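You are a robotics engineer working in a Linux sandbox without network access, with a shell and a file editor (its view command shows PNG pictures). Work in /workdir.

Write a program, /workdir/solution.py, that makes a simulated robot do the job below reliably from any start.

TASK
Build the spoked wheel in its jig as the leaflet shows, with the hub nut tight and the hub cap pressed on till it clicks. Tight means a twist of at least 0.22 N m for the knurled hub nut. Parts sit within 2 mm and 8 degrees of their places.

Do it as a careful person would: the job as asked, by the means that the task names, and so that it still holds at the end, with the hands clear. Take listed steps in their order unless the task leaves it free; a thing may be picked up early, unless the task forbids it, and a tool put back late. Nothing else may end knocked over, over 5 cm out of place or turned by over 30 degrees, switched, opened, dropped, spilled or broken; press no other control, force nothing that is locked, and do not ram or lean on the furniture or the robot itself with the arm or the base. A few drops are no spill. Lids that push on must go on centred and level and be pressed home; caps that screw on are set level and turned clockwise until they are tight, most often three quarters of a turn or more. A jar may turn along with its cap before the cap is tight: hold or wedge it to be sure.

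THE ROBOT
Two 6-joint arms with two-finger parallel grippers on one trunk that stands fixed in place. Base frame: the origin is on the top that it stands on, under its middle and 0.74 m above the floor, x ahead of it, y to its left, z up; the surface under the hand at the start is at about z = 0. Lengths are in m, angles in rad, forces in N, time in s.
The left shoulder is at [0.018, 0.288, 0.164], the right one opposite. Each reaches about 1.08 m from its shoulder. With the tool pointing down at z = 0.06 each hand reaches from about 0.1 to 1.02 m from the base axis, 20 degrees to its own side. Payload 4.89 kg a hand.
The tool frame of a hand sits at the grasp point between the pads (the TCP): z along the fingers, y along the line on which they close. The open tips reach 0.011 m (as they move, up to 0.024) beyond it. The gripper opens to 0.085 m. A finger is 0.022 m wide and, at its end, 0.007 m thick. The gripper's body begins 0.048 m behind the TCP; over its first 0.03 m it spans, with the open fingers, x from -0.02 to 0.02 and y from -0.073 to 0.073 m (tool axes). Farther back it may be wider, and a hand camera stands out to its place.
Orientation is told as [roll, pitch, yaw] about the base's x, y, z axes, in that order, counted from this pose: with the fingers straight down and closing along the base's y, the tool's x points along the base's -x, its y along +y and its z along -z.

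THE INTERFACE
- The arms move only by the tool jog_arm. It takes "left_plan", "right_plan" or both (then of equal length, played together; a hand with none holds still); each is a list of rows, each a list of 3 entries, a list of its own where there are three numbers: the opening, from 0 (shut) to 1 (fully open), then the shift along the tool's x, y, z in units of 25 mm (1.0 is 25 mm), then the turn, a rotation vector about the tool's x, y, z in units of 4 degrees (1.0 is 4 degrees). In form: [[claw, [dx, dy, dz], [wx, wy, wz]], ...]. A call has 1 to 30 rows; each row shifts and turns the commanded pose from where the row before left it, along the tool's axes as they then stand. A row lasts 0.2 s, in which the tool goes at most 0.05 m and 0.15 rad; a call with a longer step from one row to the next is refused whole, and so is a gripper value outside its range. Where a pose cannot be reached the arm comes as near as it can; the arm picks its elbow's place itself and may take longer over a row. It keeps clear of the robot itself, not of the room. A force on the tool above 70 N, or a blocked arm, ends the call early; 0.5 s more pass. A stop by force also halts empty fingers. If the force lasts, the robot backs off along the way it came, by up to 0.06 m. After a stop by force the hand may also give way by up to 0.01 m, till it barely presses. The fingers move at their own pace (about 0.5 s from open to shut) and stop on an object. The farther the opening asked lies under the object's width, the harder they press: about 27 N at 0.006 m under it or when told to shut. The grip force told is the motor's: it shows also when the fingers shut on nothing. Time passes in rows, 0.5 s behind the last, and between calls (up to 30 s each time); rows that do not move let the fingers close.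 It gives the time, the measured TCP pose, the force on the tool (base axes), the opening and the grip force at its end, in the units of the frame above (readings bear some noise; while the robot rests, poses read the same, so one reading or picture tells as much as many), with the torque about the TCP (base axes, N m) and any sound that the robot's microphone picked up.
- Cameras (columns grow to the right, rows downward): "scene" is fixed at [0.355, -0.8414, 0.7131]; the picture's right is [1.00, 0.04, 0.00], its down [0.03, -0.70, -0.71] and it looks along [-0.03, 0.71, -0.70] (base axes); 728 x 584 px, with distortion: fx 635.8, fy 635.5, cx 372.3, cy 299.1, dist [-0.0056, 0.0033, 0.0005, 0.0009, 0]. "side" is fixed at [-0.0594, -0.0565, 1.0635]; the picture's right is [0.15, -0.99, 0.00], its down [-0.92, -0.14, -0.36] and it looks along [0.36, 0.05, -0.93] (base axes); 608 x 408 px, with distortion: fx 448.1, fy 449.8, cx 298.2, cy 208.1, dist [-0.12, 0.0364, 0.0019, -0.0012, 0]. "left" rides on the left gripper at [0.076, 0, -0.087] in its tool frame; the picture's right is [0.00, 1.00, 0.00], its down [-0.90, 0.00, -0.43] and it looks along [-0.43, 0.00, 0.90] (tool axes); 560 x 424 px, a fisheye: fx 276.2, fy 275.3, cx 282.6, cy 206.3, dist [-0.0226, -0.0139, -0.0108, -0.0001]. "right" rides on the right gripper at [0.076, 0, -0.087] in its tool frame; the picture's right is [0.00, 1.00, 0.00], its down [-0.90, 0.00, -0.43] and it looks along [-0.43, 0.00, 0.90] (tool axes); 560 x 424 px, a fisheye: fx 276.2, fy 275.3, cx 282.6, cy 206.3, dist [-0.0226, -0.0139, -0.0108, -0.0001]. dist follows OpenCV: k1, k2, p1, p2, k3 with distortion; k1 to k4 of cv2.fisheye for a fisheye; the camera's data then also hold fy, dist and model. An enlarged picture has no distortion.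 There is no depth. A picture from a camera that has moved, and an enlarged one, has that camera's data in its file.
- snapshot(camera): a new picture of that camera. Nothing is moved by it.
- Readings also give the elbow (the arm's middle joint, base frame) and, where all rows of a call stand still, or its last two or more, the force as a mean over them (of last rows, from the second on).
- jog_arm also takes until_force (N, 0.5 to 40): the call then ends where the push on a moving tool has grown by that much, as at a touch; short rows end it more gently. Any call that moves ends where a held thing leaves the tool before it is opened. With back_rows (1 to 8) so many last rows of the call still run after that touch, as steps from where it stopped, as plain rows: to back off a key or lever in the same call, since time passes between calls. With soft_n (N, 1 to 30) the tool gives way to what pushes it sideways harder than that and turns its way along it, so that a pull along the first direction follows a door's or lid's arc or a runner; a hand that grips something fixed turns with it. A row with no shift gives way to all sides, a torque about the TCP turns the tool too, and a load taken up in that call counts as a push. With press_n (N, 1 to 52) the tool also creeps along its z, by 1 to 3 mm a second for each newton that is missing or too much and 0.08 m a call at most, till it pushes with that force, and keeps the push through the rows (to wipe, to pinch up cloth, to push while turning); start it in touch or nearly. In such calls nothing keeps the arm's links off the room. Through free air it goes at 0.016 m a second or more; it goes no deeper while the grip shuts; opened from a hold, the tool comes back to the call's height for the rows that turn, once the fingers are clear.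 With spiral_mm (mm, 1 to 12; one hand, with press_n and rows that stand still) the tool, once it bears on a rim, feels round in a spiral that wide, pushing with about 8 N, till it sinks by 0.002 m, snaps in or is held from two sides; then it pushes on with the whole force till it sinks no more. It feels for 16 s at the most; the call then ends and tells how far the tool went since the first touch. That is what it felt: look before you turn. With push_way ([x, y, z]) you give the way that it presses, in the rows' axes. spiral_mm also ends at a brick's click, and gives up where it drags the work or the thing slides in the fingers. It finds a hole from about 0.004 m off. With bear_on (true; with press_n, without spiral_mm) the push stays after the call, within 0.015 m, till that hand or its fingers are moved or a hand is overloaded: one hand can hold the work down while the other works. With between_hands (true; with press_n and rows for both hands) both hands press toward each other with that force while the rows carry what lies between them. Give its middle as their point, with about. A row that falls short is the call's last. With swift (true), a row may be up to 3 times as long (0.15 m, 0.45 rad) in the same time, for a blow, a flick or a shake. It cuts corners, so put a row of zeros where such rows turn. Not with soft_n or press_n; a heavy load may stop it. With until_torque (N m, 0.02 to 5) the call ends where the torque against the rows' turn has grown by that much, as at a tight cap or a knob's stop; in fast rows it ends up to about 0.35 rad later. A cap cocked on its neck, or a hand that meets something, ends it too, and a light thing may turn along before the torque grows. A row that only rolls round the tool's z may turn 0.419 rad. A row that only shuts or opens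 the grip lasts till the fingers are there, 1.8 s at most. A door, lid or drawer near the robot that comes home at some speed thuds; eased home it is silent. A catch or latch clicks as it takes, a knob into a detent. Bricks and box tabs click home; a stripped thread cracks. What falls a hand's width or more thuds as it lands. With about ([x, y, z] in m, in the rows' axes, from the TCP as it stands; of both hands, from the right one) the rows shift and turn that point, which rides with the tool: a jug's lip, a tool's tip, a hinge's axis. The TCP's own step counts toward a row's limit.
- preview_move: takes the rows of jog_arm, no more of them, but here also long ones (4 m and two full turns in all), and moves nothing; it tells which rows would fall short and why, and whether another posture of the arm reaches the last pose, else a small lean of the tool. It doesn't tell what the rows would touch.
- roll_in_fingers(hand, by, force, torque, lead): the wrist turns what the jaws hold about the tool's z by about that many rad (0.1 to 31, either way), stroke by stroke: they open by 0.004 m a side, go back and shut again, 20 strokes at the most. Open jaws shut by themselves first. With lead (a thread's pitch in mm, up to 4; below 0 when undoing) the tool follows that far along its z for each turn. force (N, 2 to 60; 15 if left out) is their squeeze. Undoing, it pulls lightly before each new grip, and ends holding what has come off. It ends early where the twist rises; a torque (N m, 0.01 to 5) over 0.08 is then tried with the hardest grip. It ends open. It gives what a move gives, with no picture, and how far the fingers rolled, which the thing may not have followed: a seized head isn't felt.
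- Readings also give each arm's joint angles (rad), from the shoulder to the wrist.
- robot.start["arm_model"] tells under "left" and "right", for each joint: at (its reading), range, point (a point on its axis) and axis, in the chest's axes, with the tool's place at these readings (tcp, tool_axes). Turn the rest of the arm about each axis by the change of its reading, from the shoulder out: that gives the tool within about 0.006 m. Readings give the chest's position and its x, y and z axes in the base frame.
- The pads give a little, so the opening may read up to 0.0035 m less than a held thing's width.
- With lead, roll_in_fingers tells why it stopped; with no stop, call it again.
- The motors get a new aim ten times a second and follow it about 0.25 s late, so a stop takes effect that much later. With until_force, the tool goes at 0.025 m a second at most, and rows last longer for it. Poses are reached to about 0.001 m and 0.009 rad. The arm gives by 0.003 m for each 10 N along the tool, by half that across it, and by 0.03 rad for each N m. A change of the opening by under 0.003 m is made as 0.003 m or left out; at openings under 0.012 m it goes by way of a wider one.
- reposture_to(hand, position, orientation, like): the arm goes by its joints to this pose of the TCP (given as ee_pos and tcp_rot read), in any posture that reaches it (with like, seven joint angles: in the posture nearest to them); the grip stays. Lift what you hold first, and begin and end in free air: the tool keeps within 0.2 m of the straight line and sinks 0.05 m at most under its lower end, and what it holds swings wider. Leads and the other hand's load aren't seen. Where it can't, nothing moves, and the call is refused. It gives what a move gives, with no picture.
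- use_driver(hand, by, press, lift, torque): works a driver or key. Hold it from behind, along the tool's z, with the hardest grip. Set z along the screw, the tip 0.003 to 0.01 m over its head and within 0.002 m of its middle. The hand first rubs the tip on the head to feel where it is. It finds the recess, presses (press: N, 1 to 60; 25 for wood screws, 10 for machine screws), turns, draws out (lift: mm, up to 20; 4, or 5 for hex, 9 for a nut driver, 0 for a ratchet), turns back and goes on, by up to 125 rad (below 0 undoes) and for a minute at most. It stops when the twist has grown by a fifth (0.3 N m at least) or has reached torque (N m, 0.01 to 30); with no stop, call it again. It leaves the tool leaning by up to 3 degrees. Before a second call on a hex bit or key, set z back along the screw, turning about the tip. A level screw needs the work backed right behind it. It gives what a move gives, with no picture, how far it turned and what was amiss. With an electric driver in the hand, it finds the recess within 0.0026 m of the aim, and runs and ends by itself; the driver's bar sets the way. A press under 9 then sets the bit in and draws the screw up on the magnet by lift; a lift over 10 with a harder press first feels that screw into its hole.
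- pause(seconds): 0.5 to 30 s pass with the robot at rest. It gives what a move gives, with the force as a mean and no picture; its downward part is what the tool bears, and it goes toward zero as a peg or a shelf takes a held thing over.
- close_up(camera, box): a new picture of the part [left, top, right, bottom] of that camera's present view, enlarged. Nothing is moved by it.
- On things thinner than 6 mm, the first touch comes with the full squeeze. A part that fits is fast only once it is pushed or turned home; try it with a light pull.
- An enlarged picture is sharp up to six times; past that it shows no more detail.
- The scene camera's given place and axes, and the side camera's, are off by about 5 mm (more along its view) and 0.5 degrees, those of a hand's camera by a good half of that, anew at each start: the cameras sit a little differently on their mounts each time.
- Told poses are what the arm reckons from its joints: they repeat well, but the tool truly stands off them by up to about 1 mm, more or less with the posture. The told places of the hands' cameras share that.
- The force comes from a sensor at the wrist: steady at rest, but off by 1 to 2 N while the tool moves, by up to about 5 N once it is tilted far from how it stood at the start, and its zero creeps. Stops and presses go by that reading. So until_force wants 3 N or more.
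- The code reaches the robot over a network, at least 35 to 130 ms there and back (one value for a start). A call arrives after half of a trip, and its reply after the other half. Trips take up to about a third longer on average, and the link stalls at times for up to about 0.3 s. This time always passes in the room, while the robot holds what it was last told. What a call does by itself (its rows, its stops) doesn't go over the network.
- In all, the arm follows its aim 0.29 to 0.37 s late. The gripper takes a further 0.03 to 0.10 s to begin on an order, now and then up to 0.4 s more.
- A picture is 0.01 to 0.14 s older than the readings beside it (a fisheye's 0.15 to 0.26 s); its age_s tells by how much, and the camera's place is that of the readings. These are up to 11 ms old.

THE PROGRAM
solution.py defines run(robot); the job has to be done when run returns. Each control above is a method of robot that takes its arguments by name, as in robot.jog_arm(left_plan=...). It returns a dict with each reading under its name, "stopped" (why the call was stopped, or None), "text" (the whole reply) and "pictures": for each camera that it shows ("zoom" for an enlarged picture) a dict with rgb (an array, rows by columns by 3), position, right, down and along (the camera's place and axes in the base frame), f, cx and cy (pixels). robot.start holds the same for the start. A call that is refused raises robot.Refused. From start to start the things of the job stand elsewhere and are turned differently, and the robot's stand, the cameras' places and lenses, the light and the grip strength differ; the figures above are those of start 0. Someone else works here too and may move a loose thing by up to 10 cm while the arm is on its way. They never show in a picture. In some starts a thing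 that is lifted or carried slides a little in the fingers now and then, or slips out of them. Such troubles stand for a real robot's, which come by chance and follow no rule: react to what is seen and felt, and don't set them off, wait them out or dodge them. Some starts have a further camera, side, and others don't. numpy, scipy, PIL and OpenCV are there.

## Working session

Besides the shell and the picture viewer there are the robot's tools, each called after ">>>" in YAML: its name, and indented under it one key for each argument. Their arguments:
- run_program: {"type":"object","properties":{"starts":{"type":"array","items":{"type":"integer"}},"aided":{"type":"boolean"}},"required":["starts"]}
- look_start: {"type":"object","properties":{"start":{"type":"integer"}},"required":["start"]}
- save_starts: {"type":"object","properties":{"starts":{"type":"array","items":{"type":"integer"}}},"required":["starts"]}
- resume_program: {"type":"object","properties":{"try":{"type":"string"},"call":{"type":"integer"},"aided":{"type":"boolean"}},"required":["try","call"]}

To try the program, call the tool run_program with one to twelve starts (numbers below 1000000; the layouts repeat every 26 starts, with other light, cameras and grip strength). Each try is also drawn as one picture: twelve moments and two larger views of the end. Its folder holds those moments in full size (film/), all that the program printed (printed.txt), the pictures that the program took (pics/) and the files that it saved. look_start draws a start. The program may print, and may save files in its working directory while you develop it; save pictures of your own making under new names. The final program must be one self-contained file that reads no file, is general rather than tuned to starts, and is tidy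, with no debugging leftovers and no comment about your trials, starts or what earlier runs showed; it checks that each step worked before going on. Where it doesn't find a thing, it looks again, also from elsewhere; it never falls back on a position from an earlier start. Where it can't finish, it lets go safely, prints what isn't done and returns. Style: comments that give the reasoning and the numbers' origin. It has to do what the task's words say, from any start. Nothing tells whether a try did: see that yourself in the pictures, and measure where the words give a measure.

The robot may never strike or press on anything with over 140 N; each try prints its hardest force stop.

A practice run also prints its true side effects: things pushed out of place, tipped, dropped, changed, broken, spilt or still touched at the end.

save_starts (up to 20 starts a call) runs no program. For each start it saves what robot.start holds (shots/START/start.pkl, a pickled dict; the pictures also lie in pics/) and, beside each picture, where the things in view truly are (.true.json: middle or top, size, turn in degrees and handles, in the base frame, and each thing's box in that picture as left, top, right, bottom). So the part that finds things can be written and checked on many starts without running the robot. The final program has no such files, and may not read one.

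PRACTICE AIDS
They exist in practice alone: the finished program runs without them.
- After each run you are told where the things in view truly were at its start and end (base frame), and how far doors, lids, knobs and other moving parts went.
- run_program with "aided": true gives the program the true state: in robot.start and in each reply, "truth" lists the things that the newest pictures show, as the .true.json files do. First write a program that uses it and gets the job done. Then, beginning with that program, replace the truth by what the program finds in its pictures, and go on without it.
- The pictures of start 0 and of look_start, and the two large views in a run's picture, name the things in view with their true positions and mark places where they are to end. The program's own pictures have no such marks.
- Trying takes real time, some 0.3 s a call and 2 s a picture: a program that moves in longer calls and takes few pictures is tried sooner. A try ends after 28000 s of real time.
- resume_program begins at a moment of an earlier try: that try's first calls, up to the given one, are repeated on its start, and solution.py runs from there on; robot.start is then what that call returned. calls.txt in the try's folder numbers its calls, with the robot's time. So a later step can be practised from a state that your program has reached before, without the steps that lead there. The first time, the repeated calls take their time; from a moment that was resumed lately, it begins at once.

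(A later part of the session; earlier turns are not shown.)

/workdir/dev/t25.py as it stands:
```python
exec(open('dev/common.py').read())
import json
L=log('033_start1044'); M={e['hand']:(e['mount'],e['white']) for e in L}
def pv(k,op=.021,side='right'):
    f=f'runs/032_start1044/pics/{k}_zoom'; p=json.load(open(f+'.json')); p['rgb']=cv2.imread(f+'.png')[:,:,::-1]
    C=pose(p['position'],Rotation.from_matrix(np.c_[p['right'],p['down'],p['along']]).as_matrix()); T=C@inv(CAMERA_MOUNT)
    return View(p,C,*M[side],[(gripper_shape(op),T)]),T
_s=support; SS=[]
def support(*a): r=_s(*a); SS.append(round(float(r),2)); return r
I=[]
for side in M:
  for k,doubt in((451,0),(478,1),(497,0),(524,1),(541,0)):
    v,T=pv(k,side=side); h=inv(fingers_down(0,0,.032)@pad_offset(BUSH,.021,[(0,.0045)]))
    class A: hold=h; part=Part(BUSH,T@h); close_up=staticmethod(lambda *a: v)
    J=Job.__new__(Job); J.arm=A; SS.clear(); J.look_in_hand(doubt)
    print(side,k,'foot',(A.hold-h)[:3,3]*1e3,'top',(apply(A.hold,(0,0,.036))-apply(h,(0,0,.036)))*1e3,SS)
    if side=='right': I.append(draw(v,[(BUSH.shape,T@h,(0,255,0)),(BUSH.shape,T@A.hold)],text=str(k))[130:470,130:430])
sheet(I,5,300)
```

```bash
cd /workdir && sed -n 268,415p src/80_job.py
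```

```text
        arm, bench = self.arm, self.bench
        if step.kind.period:
            self.measure_rim(arm.close_up(bench.rim[:3, 3] + 0.04 * UP, 0.12))
        if step.guide is None:
            views = [arm.close_up(apply(bench.pin, PIN.middle), 0.03)]
            bench.pin = fit(views, PIN, bench.rim, level(MM, 0), 2 * MM, bench.things())
        else:
            guide = self.guide(step)
            view, spin = arm.close_up(guide.middle, 0.045), 0.15 * (step.kind is SPOKE)
            _, guide.place = locate(view, guide.kind, guide.place, 2.5 * MM, spin, bench.things(guide))

    def unseated_spokes(self):
        """Looks at the whole wheel, and returns the steps whose spokes something has knocked out of their seats."""
        arm, bench, unseated = self.arm, self.bench, []
        steps = [step for step in self.done if step.kind is SPOKE]
        if steps:
            arm.claw = WIDE_OPEN
            self.go(*self.easiest(arm, [self.over_wheel(fingers_down(0, 0, 0, k * np.pi / 4), 0.2) for k in range(8)]))
            view = arm.close_up(bench.rim[:3, 3] + 0.04 * UP, 0.12)
            self.measure_rim(view)
            for step in steps:
                seat, others = bench.rim @ step.place, bench.things(self.done[step])
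                in_view = len(view.outline(SPOKE.shape, seat, others)[0]) > 50
                if in_view and locate(view, SPOKE, seat, 2.5 * MM, 0.05, others)[0] < 0.5:
                    unseated.append(step)
        return unseated

    def guide(self, step):
        return next(part for part in self.bench.parts if part.kind is step.guide)

    def seats(self, step):
        """The poses, all alike, in which the step's part sits right."""
        rim = self.bench.rim @ turn(z=step.spin)
        guide = self.guide(step).place if step.guide else self.bench.pin
        if step.kind is SPOKE:      # from its pin to the middle of its slot, 20 mm out from the hub's axis
            pin = apply(rim, (PIN_CIRCLE, 0, 0))
            slot = yaw_of(rim) + wrap(yaw_of(guide) - yaw_of(rim), FIFTH)
            x, y = pin[:2] - guide[:2, 3] - 20 * MM * np.array([np.cos(slot), np.sin(slot)])
            return [shift(*pin[:2], step.height * MM) @ turn(z=np.arctan2(y, x))]
        return [shift(*guide[:2, 3], step.height * MM) @ turn(z=yaw_of(rim) + spin)
                for spin in np.arange(0, 6.2, step.kind.period or np.pi / 8)]

    # ---- handling

    def fits(self, grasp, part, step):
        """Whether the hand, holding the part so, has reach and room at one of its seats."""
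        tools = [shift(z=10 * MM) @ seat @ inv(part.place) @ grasp.tool for seat in self.seats(step)]
        pairs = ([tool, self.over_wheel(tool)] for tool in tools)
        return any(all(joints_for(grasp.side, tool, -0.03) is not None for tool in pair)
                   and self.bench.room(grasp.side, pair, grasp.opening, part, clutter=False).min() > 3 * MM
                   for pair in pairs)

    def choose(self, part, step=None):
        """Yields (cost, grasp), best first, for grasps from which a part can be set down or go to the step's seat."""
        blocked = 0
        for grasps in grasps_of(self.bench, part, self.arm):
            while grasps and blocked < 12:      # after so many, it is the part that has no way out, not the fingers
                costs = [grasp.cost + CHANGE_OF_ARMS * (grasp.side != self.arm.side) for grasp in grasps]
                grasp = grasps.pop(np.argmin(costs))
                if grasp.set_down or not step or self.fits(grasp, part, step):
                    if self.bench.in_wheel(part):
                        grasp.way_out = self.bench.way_out(part, grasp.tool, grasp.width)
                    if grasp.way_out is None:
                        blocked += 1
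                        grasps = [other for other in grasps if not close_by(other.tool, grasp.tool)]
                    else:
                        yield min(costs), grasp

    def approach(self, part, step):
        """Picks a grasp, puts its arm to work, and returns the grasp and the way to stand off from it."""
        for _, grasp in self.choose(part, step):
            self.use(grasp.side)
            arm, behind = self.arm, grasp.tool @ shift(z=-STAND_OFF)
            arm.claw, descent = grasp.opening, straight(behind, grasp.tool)
            if close_by(arm.tool, behind):
                if arm.can_follow([behind, *descent]):
                    return grasp, straight(arm.tool, behind)
            elif poses := self.route(arm, behind, descent):
                return grasp, poses
        self.bench.ruled_out.append((part.kind, part.middle))
        raise Lost(part, "seems to lie where no hand can get at it")

    def take(self, part, step):
        """Looks at a part from the posture in which it will be taken, so that the arm's errors cancel, and lifts it."""
        for look in range(3):
            grasp, poses = self.approach(part, step)
            if look and close_by(self.arm.tool, poses[-1]):
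                break
            self.arm.move([*poses, poses[-1]])
            before = part.middle
            self.look_at(part)
            grasp.tool = shift(*part.middle - before) @ grasp.tool
        arm, kind, self.grasp = self.arm, part.kind, grasp
        tips = grasp.tool @ shift(z=tip_reach(grasp.width))        # they go fast only while clear of part and clutter
        sunk = max(-apply(inv(tips) @ part.place, kind.shape.corners)[:, 2].min(),
                   (tips[2, 3] - CLUTTER_TOP) / tips[2, 2])
        arm.settle(grasp.tool @ shift(z=-min(sunk + 6 * MM, STAND_OFF)))
        fault = self.close_on(part, grasp) if grasp.width else self.drag(part, grasp)
        if fault:
            self.bench.tried.append(grasp.tool)
            arm.part = None
            arm.grip(grasp.opening)
            arm.move(straight(arm.tool, poses[-1]))
            raise Lost(part, fault)
        free = raised(arm.tool, grasp.tool[2, 3] + 0.04 + 0.02 * self.bench.in_wheel(part))
        arm.move(through(arm.tool, free, lifted(grasp.tool)))

    def close_on(self, part, grasp):
        """Feels its way down round the part and grips it. Returns what went wrong, if anything did."""
        arm = self.arm
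        # A spoke is too thin to trust the reckoned height, so the fingertips go on till they touch what it lies on.
        farther = 3.5 * MM * (part.kind is SPOKE and part.rests_on(*FLOORS))
        if arm.touch(shift(z=-farther) @ grasp.tool, force=4) and (inv(arm.tool) @ grasp.tool)[2, 3] > 2.5 * MM:
            # Stopped by what bears a spoke, they can still grip it if they are past half its thickness.
            x, _, z = apply(inv(arm.tool) @ part.place, part.kind.shape.core).T
            if part.kind is not SPOKE or z[np.argsort(np.abs(x))[:6]].mean() > tip_reach(grasp.width):
                return "could not be reached, as the fingers met something"
        arm.grip(grasp.width - SQUEEZE)
        if abs(arm.read("opening") - grasp.width) > 2.5 * MM:
            return "was not between the fingers as they closed"
        x, _, z = (inv(arm.tool) @ grasp.tool)[:3, 3]     # the pads centre the part; the hand's other errors stay
        arm.part, arm.hold = part, shift(x, 0, z) @ inv(grasp.tool) @ part.place
        # What lies in the wheel may be caught in it, and must not take the wheel along. No part weighs over 4 N.
        if arm.follow(grasp.way_out, until_force=10):
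            return "is caught in the wheel"
        return None

    def drag(self, part, grasp):
        """Draws a part into the open under a fingertip, whose rubber holds it better than the surface does."""
        arm = self.arm
        if not arm.touch(shift(z=-6 * MM) @ grasp.tool, force=4) or arm.tool[2, 3] > grasp.tool[2, 3] + 1.5 * MM:
            return "could not be reached with a fingertip"
        arm.follow([arm.tool] * 3 + straight(arm.tool, shift(*self.bench.way_into_open(part)) @ arm.tool, 3 * MM),
                   press_n=5)
        arm.move([shift(z=10 * MM) @ arm.tool])
        return "had to be drawn into the open first"

    def ways_to_mat(self):
        """Yields routes to just over free patches of the mat where a hand can take the held part better."""
        arm, bench, part = self.arm, self.bench, self.arm.part
        lean, bank = self.grasp.set_down or (0, 0)
        attitude = turn(x=bank) @ fingers_down(0, 0, 0, 0, lean) if self.grasp.set_down else inv(arm.hold)
        turned = [turn(z=k * np.pi / 6) @ attitude for k in range(12)]
        held = [Part(part.kind, tool @ arm.hold) for tool in turned]
        turned = [shift(*-it.middle[:2], 15 * MM - it.foot) @ tool for it, tool in zip(held, turned)]
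        spots = MAP[::5, ::5][(bench.bare & (MAP[..., 0] > 0.1) & (np.abs(MAP[..., 1]) < 0.46))[::5, ::5]]
        spots = spots[[joints_for(arm.side, fingers_down(x, y, 0.03), -0.04) is not None for x, y, _ in spots]]
        cramped = 0.06 - bench.gaps(np.c_[spots, np.full(len(spots), part.kind.shape.radius)], part)
```

```bash
cd /workdir && cat src/60_arm.py src/27_kinds.py
```

```text
# --------------------------------------------------------------------------
# One arm with its gripper and its camera
# --------------------------------------------------------------------------

class NoWay(Trouble):
    """The hand can't get to a pose without meeting something."""


class Lost(Trouble):
    """The part is no longer in the fingers, or no longer where it was seen."""

    def __init__(self, part, why):
        super().__init__(f"the {part.kind.name} {why}")
        self.part = part


class Arm:
    def __init__(self, robot, side, readings):
        self.robot, self.side, self.readings = robot, side, readings    # both arms share the readings
        self.claw = WIDE_OPEN               # the opening asked for
        self.part = self.hold = None        # what it holds, and that part's pose in the tool's axes
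        self.mount_error = np.eye(4)
        self.calibrated = self.parked = self.clicked = False
        self.lens = robot.snapshot(camera=side)["pictures"][side]
        # With the hand open, these two patches of the picture always show its grey links.
        grey = np.concatenate([self.lens["rgb"][315:345, 60:130], self.lens["rgb"][315:345, 435:505]]).reshape(-1, 3)
        self.white = np.median(grey / np.maximum(grey.mean(1, keepdims=True), 1), axis=0)

    def read(self, name):
        return np.array(self.readings[f"{self.side}_{name}"], float)

    @property
    def tool(self):
        return pose(self.read("ee_pos"), Rotation.from_euler("xyz", self.read("tcp_rot")).as_matrix()) @ FINGERS_DOWN

    @property
    def joints(self):
        return np.delete(self.read("joint angles"), 2)

    def plan(self, poses):
        steps = [inv(a) @ b for a, b in zip([self.tool, *poses], poses)]
        return {f"{self.side}_plan": [[float(self.claw / WIDE_OPEN), (step[:3, 3] / (25 * MM)).tolist(),
                                       (np.degrees(rotvec(step)) / 4).tolist()] for step in steps]}

    def can_follow(self, poses):
        """Asks the robot, which knows its own body best."""
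        some = poses[::-1][::1 + len(poses) // 31][::-1]
        try:
            return "fall short" not in self.robot.preview_move(**self.plan(some))["text"]
        except self.robot.Refused:
            return False

    def follow(self, poses, **options):
        """Plays the poses as rows and returns why the robot stopped early, if it did."""
        for first in range(0, len(poses), 30):
            reply = self.robot.jog_arm(**self.plan(poses[first:first + 30]), **options)
            self.readings.update(reply)
            self.clicked |= any(sound in str(reply.get("heard")) for sound in ("snap", "click"))
            if self.part:
                self.part.place = self.tool @ self.hold
                if self.read("opening") < self.claw + 2 * MM:       # nothing keeps the fingers apart
                    part, self.part = self.part, None
                    raise Lost(part, "slipped out of the fingers")
            if self.readings["stopped"]:
                return self.readings["stopped"]
        return None

    def move(self, poses):
        """A move through free air. The arm lags behind its aim, so a still row ends it."""
        stopped = self.follow([*poses, poses[-1]])
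        if stopped:
            raise Trouble(f"the {self.side} arm was stopped: {stopped}")

    def settle(self, target):
        """Brings the tool onto a pose as nearly as its aims, in steps of 1 mm and 0.009 rad, allow."""
        for _ in range(4):
            if np.abs(self.tool - target)[:3, 3].max() < 0.6 * MM and norm(rotvec(inv(self.tool) @ target)) < 0.008:
                return
            self.move(straight(self.tool, target))
        if norm((self.tool - target)[:3, 3]) > 2.5 * MM:
            raise Trouble(f"the {self.side} arm falls short of its aim")

    def touch(self, target, force=6):
        """Goes slowly toward a pose, and stops at the first touch."""
        return self.follow([*straight(self.tool, target, 3 * MM), target], until_force=force)

    def grip(self, opening):
        self.claw = np.clip(opening, 0, WIDE_OPEN)
        self.follow([self.tool] * 3)

    def let_go(self):
        """Opens by 5 mm a side, which clears the part and stays off its neighbours."""
        self.part = None
        self.grip(self.read("opening") + 10 * MM)

    def roll(self, **options):
        """Turns what lies between the fingers, stroke by stroke, and returns how far they rolled."""
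        self.readings.update(self.robot.roll_in_fingers(hand=self.side, **options))
        self.claw = min(self.read("opening"), WIDE_OPEN)
        return abs(self.readings["fingers rolled"])

    def twist(self, asked):
        """The twist, in N m, at which the last roll ended; 0 if it met none."""
        why = str(self.readings["stopped"])
        told = re.search(r"at about ([\d.]+) N m", why)
        return float(told[1]) if told else asked * ("torque" in why)

    def by_joints(self, *postures):
        stations = [self.tool]
        for a, b in zip([self.joints, *postures], postures):
            stations += [tool_at(self.side, q) for q in np.linspace(a, b, 2 + int(np.abs(b - a).max() / 0.07))[1:]]
        self.move(through(*stations))

    @property
    def ready(self):
        """High over its own side of the bench, clear of the leaflet and of the other arm."""
        return fingers_down(0.38, 0.28 if self.side == "left" else -0.28, 0.38)

    def park(self):
        """From the ready pose; it folds first and swings inward after, to pass the mast."""
        self.by_joints(PARKED * (0.3, 1, 1, 1, 1, 1), PARKED)
        self.parked = True

    def unpark(self):
        if self.parked:
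            self.by_joints(PARKED * (0.3, 1, 1, 1, 1, 1), joints_for(self.side, self.ready))
            self.parked = False

    def view(self, picture):
        # A picture tells the hand's orientation with more digits than the readings do.
        axes = Rotation.from_matrix(np.c_[picture["right"], picture["down"], picture["along"]]).as_matrix()
        tool = pose(self.read("ee_pos"), axes @ CAMERA_MOUNT[:3, :3].T)
        hand = [(gripper_shape(self.read("opening")), tool)]
        return View(picture, tool @ CAMERA_MOUNT, self.mount_error, self.white, hand)

    def snapshot(self):
        self.follow([self.tool])    # a picture is up to 0.26 s old, so the arm has to have been at rest
        view = self.view(self.robot.snapshot(camera=self.side)["pictures"][self.side])
        view.hand.append((OWN_SHOULDER, shoulder_at(self.side, self.joints[0])))
        return view

    def close_up(self, point, radius):
        """An enlarged picture of what lies within `radius` of a point."""
        wide = View(self.lens, self.tool @ CAMERA_MOUNT, self.mount_error)
        size, half = np.array(wide.rgb.shape[1::-1]), max(radius * wide.scale(point), 30)
        middle = np.clip(wide.project(point), 10, size - 10)
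        box = np.clip([middle - half, middle + half], 0, size).astype(int).ravel().tolist()
        return self.view(self.robot.close_up(camera=self.side, box=box)["pictures"]["zoom"])


@dataclass(eq=False)
class Kind:
    """A kind of part: how it looks, how it is held and how it goes on."""
    name: str
    shape: Shape
    material: str
    width: float            # between the pads
    grips: tuple            # points to hold it by (mm), the best first
    depth: float            # how far the fingertips pass such a point
    entry: float            # how far over its seat it first meets what guides it
    tilts: tuple = (0,)     # the ways it can lie, in degrees from upright
    period: float = 0.0     # the turn after which it looks the same; 0 if it is round
    count: int = 1
    spare_grips: tuple = ()     # (point, width) in mm: good for getting it out of a tight place, not for setting it in
    bore: float = 0.0       # the radius of a hole that a fingertip goes into

    def resting(self, tilt):
        """Its pose when it lies at this tilt with its middle over the origin."""
        tilted = turn(y=tilt) @ shift(*-self.shape.middle)
        return shift(z=-apply(tilted, self.shape.corners)[:, 2].min()) @ tilted

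    def spins(self, tilt, blur):
        """Turns about the vertical, close enough together that no edge jumps by over twice the blur."""
        period = self.period if abs(np.sin(tilt)) < 0.1 else 2 * np.pi
        return np.linspace(0, period, 1 + int(period * self.shape.radius / (2 * blur)), endpoint=False)

    def attitudes(self, blur):
        """Poses, with its middle at the origin, for every way that it may lie propped on other things."""
        step = 2 * blur / self.shape.radius if self is SPOKE else 0.25
        if self is SPOKE:       # flat or on its edge; one end on the rim's top and one on the table make 0.7 rad
            turns = product((0, np.pi / 2), np.arange(0, 2 * np.pi, step), np.linspace(-0.6, 0.6, 7))
        else:                   # a washer looks the same either way up
            most = np.pi if self.tilts[1:] else np.pi / 2
            turns = [(0, spin, tilt) for tilt in np.linspace(0, most, 2 + int(most / step))
                     for spin in np.linspace(0, 2 * np.pi, 1 + int(2 * np.pi * np.sin(tilt) / step), endpoint=False)]
        return [turn(z=spin) @ turn(y=tilt) @ turn(x=roll) @ shift(*-self.shape.middle) for roll, spin, tilt in turns]

    def near_misses(self):
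        """Moves that leave most of its edges where they are, so that a fit can't find them."""
        if self is SPOKE:
            return [shift(x * MM) @ turned_about(self.shape.middle, 0, 0, spin)
                    for x in range(-36, 37, 3) for spin in (0, np.pi)]
        return [turn(z=k * FIFTH / 18) for k in range(18 if self.period else 1)]


# The grips keep the fingertips off whatever is already built round the part's seat.
HUB = Kind("hub", hub_shape(), "steel", 26 * MM, ((0, 0, 38),), 6 * MM, 11 * MM, (0, 90, 110), FIFTH,
           spare_grips=(((0, 0, 56), 22), ((0, 0, 6), 56)))
SPOKE = Kind("spoke", spoke_shape(), "steel", 10 * MM, ((-36, 0, 2), (-31, 0, 2), (-50, 0, 2)), 6 * MM, 9 * MM,
             period=2 * np.pi, count=10, spare_grips=(((-63, 0, 2), 10), ((-76, 0, 2), 10), ((4, 0, 2), 16)))
RING = Kind("ring", ring_shape(), "steel", 56 * MM, ((0, 0, 7),), 5 * MM, 45.5 * MM, (0, 180, 90), FIFTH,
            bore=13.5 * MM)
COVER = Kind("cover", washer_shape(13.55, 28, 9), "steel", 55.5 * MM, ((0, 0, 5),), 3.5 * MM, 29 * MM, bore=13.5 * MM)
NUT = Kind("nut", washer_shape(13.4, 20.8, 11), "brass", 41.6 * MM, ((0, 0, 6),), 3.5 * MM, 15 * MM, bore=13.5 * MM)
BUSH = Kind("bush", bush_shape(), "bronze", 21 * MM, ((0, 0, 32),), 3 * MM, 28 * MM, (0, 83, 180),
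            spare_grips=(((0, 0, 10), 14), ((0, 0, 24), 21), ((0, 0, 16), 14), ((0, 0, 40), 21), ((0, 0, 0), 14)))
CAP = Kind("cap", cap_shape(), "brass", 31 * MM, ((0, 0, 10),), 5 * MM, 14 * MM, (0, 180, 93),
           spare_grips=(((0, 0, 15), 31), ((0, 0, 19), 31), ((0, 0, 3), 32)))
KINDS = (HUB, RING, COVER, NUT, CAP, BUSH, SPOKE)


@dataclass(eq=False)
class Part:
    kind: Kind
    place: np.ndarray
    built: bool = False
    guessed: bool = False       # seen only from afar so far

    @property
    def middle(self):
        return apply(self.place, self.kind.shape.middle)

    @property
    def foot(self):
        return apply(self.place, self.kind.shape.corners)[:, 2].min()

    def laid_on(self, floor):
        """The pose in which it comes to rest on a level surface of this height, from just over it."""
        tilt = min(np.radians(self.kind.tilts), key=lambda t: abs(t - tilt_of(self.place)))
        about = unit(np.cross(UP, self.place[:3, 2]))
        level_part = Part(self.kind, turned_about(self.middle, *about * (tilt - tilt_of(self.place))) @ self.place)
        return shift(z=floor - level_part.foot) @ level_part.place

    def rests_on(self, *floors):
        return any(np.allclose(self.laid_on(floor), self.place, atol=0.1 * MM) for floor in floors)
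```

```bash
cd /workdir && cat src/25_models.py dev/t26.py dev/trace.py dev/tr.sh
```

```text
# The sizes below were measured by fitting these same models to close-ups from
# several sides; they are good to about 0.2 mm. In the hub, the ring and the rim,
# x points along a slot or at a low pin.

FIFTH = 2 * np.pi / 5
PIN_CIRCLE = 96.15 * MM
BOARD_TOP, RIM_TOP, RIM_RADIUS = 14.5 * MM, 58.6 * MM, 108.4 * MM
RACK_BASE, RACK_TOP = 8 * MM, 20 * MM
FLOORS = (0, RACK_BASE, BOARD_TOP)      # the surfaces that a spoke can lie on with its whole face


def board_shape():
    s = Shape()
    s.box((-129.7, -129.7, 0), (129.7, 129.7, 14.5))
    for k in range(4):
        s.box((110.5, -13, 14.5), (132, 13, 38), (k + 0.5) * np.pi / 2)     # the stops round the rim
    return s


def rack_shape():
    """A plate with two rails; the spokes lie across them, along x."""
    s = Shape()
    for x0, x1, top in ((-42.5, 42.5, 8), (-34, -26, 20), (26, 34, 20)):
        s.box((x0, -95, 0), (x1, 95, top))
        for x, y in ((x0, -95), (x1, 95)):
            s.line((x, -95, top), (x, 95, top), 20)
            s.line((x0, y, top), (x1, y, top), int((x1 - x0) / 2))
    return s


def pin_shape():
    s = Shape()
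    s.tube(0, 7.0, 14.5, 23.7, outline=4)
    s.circle(7.0, 14.5, 24)
    s.circle(5.5, 25.7, 30)
    return s


def rim_shape(samples):
    s = Shape()
    s.tube(106.95, 109.9, 14.5, 58.6)
    s.tube(86.87, 106.95, 23, 26.4)
    for r, z in ((109.9, 58.6), (106.95, 58.6), (86.87, 26.4)):
        s.circle(r, z, samples)
    for k in range(10):
        a = k * FIFTH / 2
        at = PIN_CIRCLE / MM * np.array([np.cos(a), np.sin(a)])
        foot, tip = (43.2, 51.9) if k % 2 else (26.4, 35.4)
        s.tube(0, 2.5, foot, tip - 2.5, at, outline=3)
        s.circle(1.5, tip, 12, at)
        if k % 2:       # the high pins stand on blocks
            s.box((87.2, -8.85, 26.4), (106.95, 8.85, foot), a)
            s.line((87.2, -8.85, foot), (87.2, 8.85, foot), 8, a)
            for y in (-8.85, 8.85):
                s.line((87.2, y, foot), (106, y, foot), 8, a)
    return s


def leaflet_shape():
    """A card that leans back from its foot at x = 0; a stair of boxes fills the room under it."""
    s = Shape()
    for k in range(14):
        s.box((k * 190 / 14, -210, 0), (193, 210, (k + 0.7) * 265 / 14))
    return s


def slotted_shape(bore):
    s = Shape()
    s.tube(bore, 28, 0, 11.5, outline=7)
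    s.circle(28, 0, 60)
    s.circle(28, 11.5, 60)
    gap = np.arcsin(6.7 / 27.5)
    for k in range(5):
        a = k * FIFTH
        s.circle(27.5, 16.5, 10, arc=(a + gap, a + FIFTH - gap))
        for x0, x1, half in ((14.5, 19, 2.5), (19, 26.5, 6), (23.5, 25.5, 9.5)):
            s.box((x0, -half, 11.5), (x1, half, 16.5), a + FIFTH / 2)
        for side in (-1, 1):
            s.line((14.5, side * 6.7, 16.5), (26, side * 6.7, 16.5), 7, a)
            s.line((14.5, side * 5.45, 12), (26, side * 5.45, 12), 7, a, facing=(0, -side, 0))
    return s


def hub_shape():
    s = slotted_shape(0)
    s.tube(7.45, 13, 12, 48.5, outline=12)
    s.tube(7.45, 11, 49.5, 61.5, outline=5)
    for r, z, n in ((13, 41.5, 24), (11, 49.5, 24), (11, 61.5, 40), (7.45, 61.5, 40)):
        s.circle(r, z, n)
    return s


def ring_shape():
    s = slotted_shape(13.45)
    s.circle(13.45, 0, 40)
    s.circle(13.45, 11.5, 40)
    return s


def washer_shape(bore, r, height):
    s = Shape()
    s.tube(bore, r, 0, height, outline=2)
    for z in (0, height):
        s.circle(r, z, 67)
        s.circle(bore, z, 50)
    return s


def bush_shape():
    s = Shape()
    s.tube(0, 7.1, 0, 28, outline=12)
    s.tube(4.95, 10.5, 28, 36, outline=4)
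    for r, z, n in ((6.75, 0, 24), (4.95, 0, 16), (10.5, 28, 36), (10.5, 36, 40), (4.95, 36, 24)):
        s.circle(r, z, n)
    return s


def cap_shape():
    s = Shape()
    s.tube(11.5, 16.5, 0, 3)
    s.tube(11.5, 15.55, 3, 16.3, outline=6)
    s.tube(0, 13, 16.3, 20.6)
    s.tube(0, 4, 20.6, 22.5)
    for r, z in ((11.5, 0), (16.5, 0), (16.5, 3), (15.55, 3)):
        s.circle(r, z, 44)
    s.circle(15.55, 16.3, 56, brow=0.0)
    s.circle(13, 20.6, 48, brow=0.6)
    return s


def spoke_shape():
    """The eye is at the origin and the plain end at -x."""
    s = Shape(grace=0.55)       # the edges of its lower face show only when it is seen nearly edge on
    s.box((-80.8, -4.95, 0), (-3.3, 4.95, 4))
    s.box((-7.8, -7.95, 0), (8.75, 7.95, 4))
    half = [(-80.8, 4.95), (-19.7, 4.95), (-7.8, 7.95), (8.75, 7.95)]
    corners = np.array(half + [(x, -y) for x, y in half[::-1]])
    for z, up in ((0, -1), (4, 1)):
        s.circle(3.3, z, 18)
        for a, b in zip(corners, np.roll(corners, -1, axis=0)):
            s.line((*a, z), (*b, z), max(7, int(norm(b - a) / 3)), facing=(0, 0, up))
    for x, y in corners[[0, 3, 4, 7]]:
        s.line((x, y, 0.5), (x, y, 3.5), 5, facing=(0, np.sign(y), 0))
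    return s


BOARD, RACK, PIN, LEAFLET = board_shape(), rack_shape(), pin_shape(), leaflet_shape()
RIM, RIM_PINS = rim_shape(110), rim_shape(0)


exec(open('dev/t25.py').read().split('_s=support')[0])
def foot(v,P):
    s=Shape(); eye=apply(inv(P),v.camera[:3,3]); a=np.arctan2(eye[1],eye[0]); s.circle(6.75,0,14,arc=(a-.8,a+.8)); pts=apply(P,s.edges[:,0]); px=v.project(pts); n=unit(px-v.project(apply(P,s.edges[:,0]*.9)))
    o,st=v.find_edges(px,n,1.5*MM*v.scale(pts[0])); return np.median(o[st>0])/v.scale(pts[0])*1e3
for r in sorted(glob.glob('runs/02[1-9]*/log.pkl')+glob.glob('runs/03*/log.pkl')):
    r=r.split('/')[1]; tr=open(f'runs/{r}/trace.txt').read().split('\n'); k=next((i for i,l in enumerate(tr) if 'in_hand bush' in l),None)
    if k is None: continue
    i=int(re.search(r'#(\d+)',tr[k])[1]); Lg=log(r); e=Lg[i]; P=e['fits'][0][1]; v=newview(e); n=0; sp=0
    for l in tr[k+2:]:
        n+='touch' in l; sp+='spiral' in l
        if 'touch' in l: last=np.array(re.search(r'\[(.*?)\]',l)[1].split(),float)
        if 'seated' in l or '!!' in l or 'in_hand' in l: break
    H=Lg[i+1]['fits'][-1][1]; d=np.array(re.search(r'\[(.*?)\]',l)[1].split(),float)-H[:3,3]*1e3 if 'seated' in l else np.full(3,np.nan)
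    print(r[:3],r[9:],e['hand'][0],'touches',n,'spirals',sp,'foot %.2f'%foot(v,P),'seat-aim(tool)',(d@e['tool'][:3,:3])[:2].round(1),'fit-nominal',((inv(e['tool'])@P-e['hold'])[:3,3]*1e3).round(1),'hub sup %.2f'%Lg[i+1]['fits'][-1][2])
for k in(451,497,541):
    v,T=pv(k,side='left'); h=inv(fingers_down(0,0,.032)@pad_offset(BUSH,.021,[(0,.0045)]))
    class A: hold=h; part=Part(BUSH,T@h); close_up=staticmethod(lambda *a: v)
    J=Job.__new__(Job); J.arm=A; J.look_in_hand(0); v2,_=pv(k+1,side='left'); O=[(NUT.shape,shift(.306,-.035,.0565)),(COVER.shape,shift(.306,-.035,.0475)),(RING.shape,shift(.306,-.035,.031))]
    s,H=locate(v2,HUB,shift(.306,-.035,.0145),2.5*MM,0,O); print(k,'foot %.2f'%foot(v,T@A.hold),H[:3,3]*1e3,s)


# ---- DEV ONLY
import pickle,traceback,time,functools,builtins
np.set_printoptions(precision=1,suppress=True,linewidth=200)
LOG=[]; TR=[]; _run=run; STACK=[]; CUR={}
def note(*a): TR.append(f"{CUR.get('t',0):6.1f} "+' '.join(map(str,a)))
def print(*a): note('!!',*a); builtins.print(f"{CUR.get('t',0):.0f}",*a)
def nm(shape): return next((k.name for k in KINDS if k.shape is shape),None) or next(n for n in('RIM','PIN','RIM_PINS') if globals()[n] is shape)
def fmt(T): return f"{T[:3,3]*1e3} yaw {np.degrees(yaw_of(T)):.1f} tilt {np.degrees(tilt_of(T)):.1f}"
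def traced(cls,name,after=None,quiet=False):
    if not hasattr(cls,name): return
    f=getattr(cls,name)
    def g(self,*a,**k):
        STACK.append(name)
        if not quiet: note(name,*[getattr(x,'name',None) or (x.kind.name+' '+fmt(x.place) if isinstance(x,Part) else x if isinstance(x,(str,float)) else '') for x in a])
        try:
            r=f(self,*a,**k)
            if after: after(self,r,*a)
            return r
        finally: STACK.pop()
    setattr(cls,name,g)
_view=Arm.view
def view(self,p):
    v=_view(self,p); v.entry=dict(tag=STACK[-1] if STACK else '',t=CUR.get('t'),hand=self.side,pic={**p,'rgb':cv2.imencode('.png',np.ascontiguousarray(p['rgb']))[1]},tool=self.tool,op=float(self.read('opening')),white=self.white,mount=self.mount_error,fits=[],hold=self.hold if self.part else None,truth=CUR.get('truth'),
      parts=[(q.kind.name,q.place.copy(),q.built) for q in CUR['job'].bench.parts] if CUR['job'].bench else []); v.idx=len(LOG); LOG.append(v.entry); return v
Arm.view=view
_fit=fit
def fit(views,shape,place,spread,reach=2*MM,others=(),*a,**k):
    r=_fit(views,shape,place,spread,reach,others,*a,**k)
    if 'find_missing' not in STACK and 'find_strays' not in STACK:
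        s=support(views,shape,r,others); kind=next((k for k in KINDS if k.shape is shape),None)
        for v in views: v.entry['fits'].append((nm(shape),r,s,place)); v.entry['camera']=v.camera
        note(f"    #{views[-1].idx} {STACK[-1]} {nm(shape)} {fmt(r)} sup {s:.2f}",'')
    return r
for n in('do_step','survey','look_round','set_down','run_nut_up','press_cap','steady_rim'): traced(Job,n)
for n in('look_at','look_at_wheel','check_seat','unseated_spokes'): traced(Job,n,quiet=True)
traced(Job,'take',lambda s,r,*a: note('  took',(g:=s.grasp).side,fmt(g.tool@FINGERS_DOWN),g.set_down,f'cost {g.cost:.1f} op',s.arm.read('opening'),s.arm.read('gripper_force')))
traced(Job,'calibrate',lambda s,r: note('  mount',s.arm.mount_error[:3,3]*1e3,rotvec(s.arm.mount_error)*1e3))
traced(Job,'run_nut_down',quiet=True); traced(Job,'drag',lambda s,r,p,g: note('  drag',r,(s.arm.tool-g.tool)[:3,3]*1e3))
traced(Job,'close_on',lambda s,r,p,g: r and note('  close_on',r,'op',s.arm.read('opening'),g.width,g.opening,g.set_down,'tips in part',apply(inv(p.place)@s.arm.tool,(0,0,tip_reach(g.width)))*1e3),quiet=True)
traced(Job,'set_in',lambda s,r,step: note('  seated',fmt(s.arm.part.place),f'short {s.arm.part.place[2,3]*1e3-step.height:.1f}'),quiet=True)
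_fm=Bench.find_missing
def fm(self,*a):
    old=list(self.parts); STACK.append('find_missing')
    try: _fm(self,*a)
    finally: STACK.pop()
    if len(old)<16: note('  parts',len(self.parts),' '.join(f'{p.kind.name}{(p.middle*1e3).round().astype(int)}' for p in self.parts if p not in old))
Bench.find_missing=fm
_fs=Bench.find_strays; _sl=Bench.settle_lead
def fs(self,views,centre,radius,sure):
    views[0].entry['hunt']=dict(centre=centre,radius=radius,rim=self.rim,board=self.board,leaflet=self.leaflet); old=list(self.parts); t=time.process_time(); STACK.append('find_strays'); CUR['sl']=[]
    try: r=_fs(self,views,centre,radius,sure)
    finally: STACK.pop()
    views[0].entry['found']=[(p.kind.name,p.place) for p in self.parts if p not in old]
    note(f'  strays #{views[0].idx}',centre*1e3,'gone',[p.kind.name for p in old if p not in self.parts],'new',[f'{p.kind.name} {p.middle*1e3} yaw {np.degrees(yaw_of(p.place)):.0f} tilt {np.degrees(tilt_of(p.place)):.0f}' for p in self.parts if p not in old],np.round(sorted(CUR['sl'])[::-1][:4],2).tolist(),f'{time.process_time()-t:.0f}s',radius); return r
def sl(self,*a):
    r=_sl(self,*a); CUR['sl'].append(r[0]); return r
Bench.find_strays=fs; Bench.settle_lead=sl
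traced(Arm,'touch',lambda s,r,T,*a: note('    touch',bool(r),(s.tool-T)[:3,3]*1e3,'F',s.read('contact_force')),quiet=True)
_lih=Job.look_in_hand
def lih(self,*a,**k):
    STACK.append('in_hand'); h=self.arm.hold; m=self.arm.part.kind.shape.middle
    try: r=_lih(self,*a,**k)
    finally: STACK.pop()
    note('  inhand',(apply(self.arm.hold,m)-apply(h,m))*1e3,np.degrees(rotvec(self.arm.hold@inv(h)))); return r
Job.look_in_hand=lih
_init=Job.__init__
def init(self,robot): CUR['job']=self; self.bench=None; _init(self,robot)
Job.__init__=init
class Spy:
    def __init__(s,r): s.r=r; s.start=r.start; s.Refused=r.Refused
    def __getattr__(s,n):
        def g(**k):
            r=getattr(s.r,n)(**k); CUR['t']=r.get('t',CUR.get('t',0)); CUR['n']=CUR.get('n',0)+1
            if r.get('truth'): CUR['truth']=r['truth']
            if r.get('heard') or (r.get('stopped') and 'as much as was asked' not in r['stopped']) or n=='roll_in_fingers' or 'press_n' in k or 'until_torque' in k:
                h=k.get('hand') or ('left' if 'left_plan' in k else 'right')
                note('    *',n,CUR['n'],{a:b for a,b in k.items() if 'plan' not in a and a!='push_way'},'|',r.get('stopped'),'|',r.get('heard'),r.get('fingers rolled',''),np.array(r[h+'_ee_pos'])*1e3,r[h+'_contact_force'],r[h+'_wrist_torque'],r[h+'_opening'])
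            if n=='preview_move' and 'fall short' in r['text']: CUR['short']=CUR.get('short',0)+1
            return r
        return g
def run(robot):
    try: _run(Spy(robot))
    except SystemError as e: print(e)
    except Exception: print(traceback.format_exc()[-700:])
    finally:
        b=CUR['job'].bench
        print('END left',len(CUR['job'].to_do),'cpu',round(time.process_time()),'refusals',CUR.get('short',0))
        open('trace.txt','w').write('\n'.join(TR)+'\n'); pickle.dump(LOG,open('log.pkl','wb'))
        if b: pickle.dump({k:v for k,v in b.__dict__.items() if isinstance(v,np.ndarray)},open('bench.pkl','wb'))
#!/bin/bash
# tr.sh RUN from to
awk -v a=${2:-0} -v b=${3:-99999} '$1>=a && $1<=b' /workdir/runs/$1/trace.txt | grep -v "in_hand\|calibrate\|look_round$\| take \|do_step" | sed 's/; the commanded pose is now the measured one//; s/  */ /g' | cut -c1-${4:-210}
```

```bash
cd /workdir && for r in 031_start3 031_start16 029_start1; do echo == $r; awk '/in_hand bush/{f=1} f{print} /press_cap|do_step cap/{if(f)exit}' runs/$r/trace.txt | sed 's/; the commanded pose is now the measured one//; s/  */ /g' | cut -c1-330 | head -32; done
```

```text
== 031_start3
1552.4 #130 in_hand bush [329.7 -10.6 91.6] yaw -0.0 tilt 0.1 sup 0.85 
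1552.4 #130 in_hand bush [330. -10.9 91.5] yaw -0.0 tilt 0.9 sup 0.93 
1552.4 inhand [ 0. 0.2 -0.8] [ 0. 0. -0.]
1552.4 #131 look_at_wheel hub [306.2 -34.7 14.5] yaw 0.4 tilt 0.0 sup 0.98 
1555.5 touch True [ 0.4 0.1 30.8] F [-0.2 0. 0.7]
1558.1 touch True [ 0.2 0. 30.9] F [-0.1 -0.7 1.2]
1560.6 touch True [ 0.4 -0.3 30.5] F [ 0.5 0.7 -0.6]
1563.1 touch True [-0.2 0. 30.2] F [-0.1 0.7 0. ]
1565.6 touch True [-0.3 -0.3 31.8] F [-0.4 -0.2 0.1]
1568.1 touch True [ 0.1 0.2 31.8] F [-0.2 0.2 0.6]
1570.7 touch True [-0. -0.1 32. ] F [ 0. 0.2 -0.3]
1573.2 touch True [ 0.4 0. 31.7] F [-0.3 0.4 0.6]
1575.7 touch True [-0.2 -0.5 31.3] F [-0.2 0.2 0.5]
1587.8 * jog_arm 732 {'press_n': 10, 'spiral_mm': 3} | stopped in row 5 (right hand): it sank and bears again, or is held from two sides | None [309.2 -33.2 118.9] [-1.1, -1.2, 0.3] [0.16, -0.16, 0.01] 0.0207
1596.1 * jog_arm 733 {'press_n': 10, 'spiral_mm': 3} | stopped in row 5 (right hand): it sank and bears again, or is held from two sides | None [307. -35.4 101. ] [-0.4, -0.1, 1.4] [0.12, -0.09, 0.0] 0.0207
1596.1 seated [306.7 -34.5 49.1] yaw -0.5 tilt 0.9 short 0.6
1600.1 #132 check_seat bush [307. -34.6 48.5] yaw -0.0 tilt 0.0 sup 0.99 
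1600.1 do_step cap
== 031_start16
 743.3 #85 in_hand bush [305.5 -26.7 95.6] yaw 23.2 tilt 0.3 sup 0.89 
 743.3 #85 in_hand bush [305.5 -24.4 94.2] yaw 23.4 tilt 1.6 sup 0.92 
 743.3 inhand [-0.1 0.4 -1.1] [ 0. 0. -0.6]
 743.3 #86 look_at_wheel hub [305.2 -33.9 14.5] yaw 2.3 tilt 0.0 sup 0.86 
 746.6 touch True [-0.1 1. 30.9] F [-0.6 0.1 -0.8]
 749.1 touch True [-0.1 -0.2 30.8] F [-0.6 0.8 -0.5]
 751.7 touch True [ 0.7 -0. 30.7] F [ 0.2 0. -0.2]
 754.3 touch True [-0.6 0.3 30.6] F [-0.5 0.2 -0.3]
 756.8 touch True [-0. 0.2 30.8] F [-0.1 -0.1 -0.7]
 759.2 touch True [ 0.7 0.1 31.9] F [-0.4 0.1 -0.8]
 761.7 touch True [-0.7 -0.8 32.1] F [-0.5 0.4 -0.6]
 764.3 touch True [ 0.3 0.8 31. ] F [-0.2 -0.1 -0.6]
 766.7 touch True [-0. -0.4 31.6] F [-0.3 -0.1 -0.2]
 773.7 * jog_arm 426 {'press_n': 10, 'spiral_mm': 3} | stopped in row 5 (right hand): it sank and bears again, or is held from two sides | None [305.4 -32.3 120.5] [0.1, -0.2, -0.6] [0.13, -0.07, -0.07] 0.0209
 779.9 * jog_arm 427 {'press_n': 10, 'spiral_mm': 3} | stopped in row 5 (right hand): it sank and bears again, or is held from two sides | None [305.7 -34.8 103.9] [-0.8, -0.4, -0.1] [0.1, -0.08, -0.06] 0.0209
 779.9 seated [305.3 -33.7 48.9] yaw 22.4 tilt 0.5 short 0.4
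 783.8 #87 check_seat bush [304.9 -32.8 48.5] yaw 22.5 tilt 0.0 sup 0.91 
 783.8 do_step cap
== 029_start1
1409.7 #166 in_hand bush [311. -70.2 92.9] yaw 157.4 tilt 0.3 sup 0.92 
1409.7 #166 in_hand bush [310.6 -69.5 93.4] yaw 157.4 tilt 0.8 sup 0.94 
1409.7 inhand [-0. 0.2 -0.7] [0. 0. 0.]
1409.7 #167 look_at_wheel hub [306.6 -35.9 14.5] yaw 0.4 tilt 0.0 sup 0.91 
1416.5 touch True [ 0.4 -0.7 32.1] F [-0.7 0.4 1.6]
1419.1 touch True [ 0.5 0.2 32.2] F [-0.2 0.4 1.7]
1421.7 touch True [-0.3 -0.5 32.1] F [-0.4 0.5 0.9]
1426.0 touch True [0.2 0.4 6.8] F [0.4 0.9 0.3]
1428.9 touch True [ 0.4 -0.9 4.4] F [0.5 0.8 1.4]
1428.9 seated [306.9 -35.6 49.9] yaw 157.5 tilt 0.4 short 1.4
1433.0 #168 check_seat bush [307.2 -36.2 48.5] yaw 157.5 tilt 0.0 sup 0.99 
1433.0 do_step cap
```

```bash
cd /workdir && python3 dev/t26.py 2>&1 | tail -40; cat dev/undo.py dev/drops.py
```

```text
021 0 l touches 1 spirals 2 foot -0.15 seat-aim(tool) [-1.4  0.1] fit-nominal [-0.6  0.3 -0. ] hub sup 0.96
021 1 l touches 1 spirals 1 foot -0.36 seat-aim(tool) [-0.3  0.1] fit-nominal [ 0.  -0.  -0.1] hub sup 0.93
021 10 r touches 1 spirals 0 foot -0.00 seat-aim(tool) [-0.2 -0. ] fit-nominal [-0.6  0.3 -0. ] hub sup 0.87
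021 17 l touches 1 spirals 0 foot -0.27 seat-aim(tool) [0.  0.3] fit-nominal [-0.5  0.3  0. ] hub sup 0.86
021 24 l touches 1 spirals 0 foot 0.03 seat-aim(tool) [-0.7  0.2] fit-nominal [-0.5  0.4 -0. ] hub sup 0.92
021 4 l touches 1 spirals 1 foot -0.02 seat-aim(tool) [-1.  -0.3] fit-nominal [-0.7  0.3 -0. ] hub sup 0.87
021 8 l touches 1 spirals 0 foot -0.16 seat-aim(tool) [0.  0.8] fit-nominal [-0.4  0.5 -0. ] hub sup 0.84
024 11 l touches 1 spirals 1 foot -0.16 seat-aim(tool) [0.8 0.1] fit-nominal [ 0.1  0.3 -0.9] hub sup 0.69
024 13 l touches 1 spirals 1 foot -0.29 seat-aim(tool) [0.7 0.5] fit-nominal [ 0.2  0.5 -0.9] hub sup 0.88
024 5 l touches 1 spirals 0 foot -0.03 seat-aim(tool) [ 8.4 -0.1] fit-nominal [-0.2 -0.  -0.4] hub sup 0.99
025 12 l touches 1 spirals 2 foot -0.16 seat-aim(tool) [nan nan] fit-nominal [-0.1  0.3 -0.9] hub sup 0.86
025 14 l touches 1 spirals 1 foot -0.33 seat-aim(tool) [-0.4  0. ] fit-nominal [ 0.2  0.3 -0.1] hub sup 0.96
025 21 r touches 1 spirals 0 foot -0.15 seat-aim(tool) [-0.3 -0.3] fit-nominal [ 0.   0.4 -0.3] hub sup 0.93
025 23 l touches 1 spirals 1 foot -0.35 seat-aim(tool) [0.5 0.4] fit-nominal [ 0.3  0.4 -1.1] hub sup 0.84
025 3 r touches 1 spirals 2 foot -0.15 seat-aim(tool) [-0.6  0.1] fit-nominal [ 0.   0.2 -0.3] hub sup 0.94
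025 7 r touches 1 spirals 2 foot -0.19 seat-aim(tool) [nan nan] fit-nominal [ 0.1  0.  -0.8] hub sup 0.95
025 9 l touches 1 spirals 0 foot -0.18 seat-aim(tool) [0.1 0.1] fit-nominal [ 0.   0.2 -0.3] hub sup 0.91
026 25 l touches 5 spirals 0 foot -0.32 seat-aim(tool) [-8.6  0.8] fit-nominal [-0.  -0.1 -1. ] hub sup 0.94
028 19 r touches 7 spirals 0 foot -0.31 seat-aim(tool) [-0.2 -0.6] fit-nominal [ 0.3  0.2 -1. ] hub sup 0.88
028 48 l touches 1 spirals 0 foot -0.27 seat-aim(tool) [-0.3  0.5] fit-nominal [ 0.1  0.7 -0.7] hub sup 0.94
029 1 l touches 5 spirals 0 foot -0.51 seat-aim(tool) [0.4 0.5] fit-nominal [-0.1  0.2 -0.7] hub sup 0.91
029 15 l touches 4 spirals 0 foot -0.26 seat-aim(tool) [-0.   0.5] fit-nominal [ 0.1  0.4 -0.7] hub sup 0.95
029 16 r touches 3 spirals 0 foot -0.08 seat-aim(tool) [-0.5  0.3] fit-nominal [ 0.   0.6 -0.3] hub sup 0.94
029 3 r touches 1 spirals 0 foot -0.44 seat-aim(tool) [ 0.1 -0.4] fit-nominal [ 0.1  0.1 -0.8] hub sup 0.90
030 16 r touches 1 spirals 0 foot -0.29 seat-aim(tool) [-8.8 -0.5] fit-nominal [ 0.1  0.4 -0.9] hub sup 0.91
031 16 r touches 9 spirals 2 foot -0.42 seat-aim(tool) [-8.9 -0.2] fit-nominal [-0.1  0.4 -1.1] hub sup 0.86
031 3 r touches 9 spirals 2 foot -0.36 seat-aim(tool) [-0.5 -0.3] fit-nominal [ 0.1  0.2 -0.8] hub sup 0.98
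451 foot -0.31 [306.294 -34.142  14.5  ] 0.8689655172413793
497 foot -0.36 [306.732 -34.865  14.5  ] 0.9236641221374046
541 foot -0.01 [305.866 -34.932  14.5  ] 0.9375


# ---- DEV ONLY: drops the bush or the cap into the wheel
_si=Job.set_in; DONE=set()
def si(self,step):
    rng=np.random.default_rng(int(self.robot.start['pictures']['left']['rgb'].sum())%2**31); a=self.arm
    if step.kind is (BUSH,CAP)[int(self.robot.start['right_ee_pos'][0]*1e4)%2] and not DONE:
        DONE.add(1); ang=yaw_of(self.bench.rim)+FIFTH/4+rng.integers(10)*FIFTH/2
        T=self.go(*self.easiest(a,[raised(shift(.068*np.cos(ang),.068*np.sin(ang))@s@inv(a.hold),.13) for s in self.seats(step)]))
        part=a.part; a.let_go(); raise Lost(part,'DROPPED')
    return _si(self,step)
Job.set_in=si
_ts=Job.look_round
def lr(self,p):
    CUR['lr']=CUR.get('lr',{}); n=CUR['lr'][self.to_do[0].name]=CUR['lr'].get(self.to_do[0].name,0)+1
    if n>9: raise SystemError('too many hunts')
    return _ts(self,p)
Job.look_round=lr
_ch=Job.choose
def ch(self,part,step=None):
    if part.kind in(BUSH,CAP) and DONE and not part.built and self.bench.in_wheel(part) and part.middle[2]<.06 and len(self.done)>10: return iter(())
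    return _ch(self,part,step)
Job.choose=ch


# ---- DEV ONLY: opens the fingers on the way to the wheel, to practise picking things up again
RNG=None; CHANCE=dict(hub=.4,spoke=.25,ring=.5,cover=.6,nut=.6,bush=.7,cap=.8); DONE=set()
_go=Job.go
def go(self,*targets,arm=None):
    global RNG
    a=self.arm; step=self.to_do[0] if self.to_do else None
    if RNG is None: RNG=np.random.default_rng(int(self.robot.start['pictures']['left']['rgb'].sum())%2**31)
    if a.part and STACK and STACK[-1]=='set_in' and step.name not in DONE:
        DONE.add(step.name)
        if RNG.random()<CHANCE[step.kind.name] and (P:=next(filter(None,(self.route(a,t) for t in targets)),None)):
            k=min(int(RNG.random()*2*len(P)),len(P)); P=[a.tool]+P; P=P[:k+1]+[P[k]@shift(*(inv(P[k])@P[min(k+1,len(P)-1)])[:3,3]*.3)]*3; k+=1; plan=a.plan(P[-30:] if len(P)<=30 else (a.follow(P[:-10]),P[-10:])[1])
            for row in plan[a.side+'_plan'][-3:]: row[0]=float((a.part.kind.width+.014)/WIDE_OPEN)
            a.readings.update(self.robot.jog_arm(**plan)); part,a.part=a.part,None; part.place=a.tool@a.hold; a.claw=part.kind.width+.014
            raise Lost(part,f'DROPPED at {(part.middle*1e3).round()}')
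    return _go(self,*targets,arm=arm)
Job.go=go
_ts=Job.look_round
def lr(self,p):
    CUR['lr']=CUR.get('lr',{}); n=CUR['lr'][self.to_do[0].name]=CUR['lr'].get(self.to_do[0].name,0)+1
    if n>9: raise SystemError('too many hunts')
    return _ts(self,p)
Job.look_round=lr
```

```bash
cd /workdir && ls runs/032_start1044 && cat runs/032_start1044/printed.txt | head -20; grep -n "close_up\|spiral" runs/032_start1044/calls.txt | tail -22 | cut -c1-200; sed -n 445,480p runs/032_start1044/calls.txt | cut -c1-220
```

```text
calls.txt
film
film.png
pics
printed.txt
solution.py
bush: the bush has slid too far in the fingers
bush: the bush has slid too far in the fingers
The wheel is built, the nut is tight and the cap has clicked.
347:347 527.6 s close_up
357:357 540.7 s close_up
358:358 540.9 s close_up
365:365 548.7 s close_up
400:400 718.1 s close_up
408:408 728.4 s close_up
409:409 728.6 s close_up
434:434 778.8 s close_up
435:435 779.1 s close_up
443:443 790.7 s close_up
453:453 803.2 s close_up
454:454 803.5 s close_up
478:478 862.6 s close_up
479:479 862.9 s close_up
487:487 874.1 s close_up
495:495 884.2 s close_up
496:496 884.5 s close_up
509:509 900.3 s close_up
512:512 904.4 s close_up
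523:523 919.8 s close_up
524:524 920.1 s close_up
532:532 928.8 s close_up
445 793.2 s jog_arm
446 794.2 s jog_arm
447 795.3 s jog_arm
448 797.2 s jog_arm
449 798.8 s jog_arm
450 800.3 s jog_arm
451 800.3 s preview_move
452 803.2 s jog_arm
453 803.2 s close_up
454 803.5 s close_up
455 804.9 s jog_arm
456 806.4 s jog_arm
457 807.6 s jog_arm
458 808.7 s jog_arm
459 810.0 s jog_arm
460 811.2 s jog_arm
461 812.4 s jog_arm
462 813.8 s jog_arm
463 815.0 s jog_arm
464 816.2 s jog_arm
465 817.4 s jog_arm
466 818.6 s jog_arm
467 819.9 s jog_arm
468 821.1 s jog_arm
469 822.4 s jog_arm
470 823.6 s jog_arm
471 824.9 s jog_arm
472 826.1 s jog_arm
473 843.4 s jog_arm
474 860.2 s jog_arm
475 861.3 s jog_arm
476 861.4 s preview_move
477 862.6 s jog_arm
478 862.6 s close_up
479 862.9 s close_up
480 863.9 s preview_move
```

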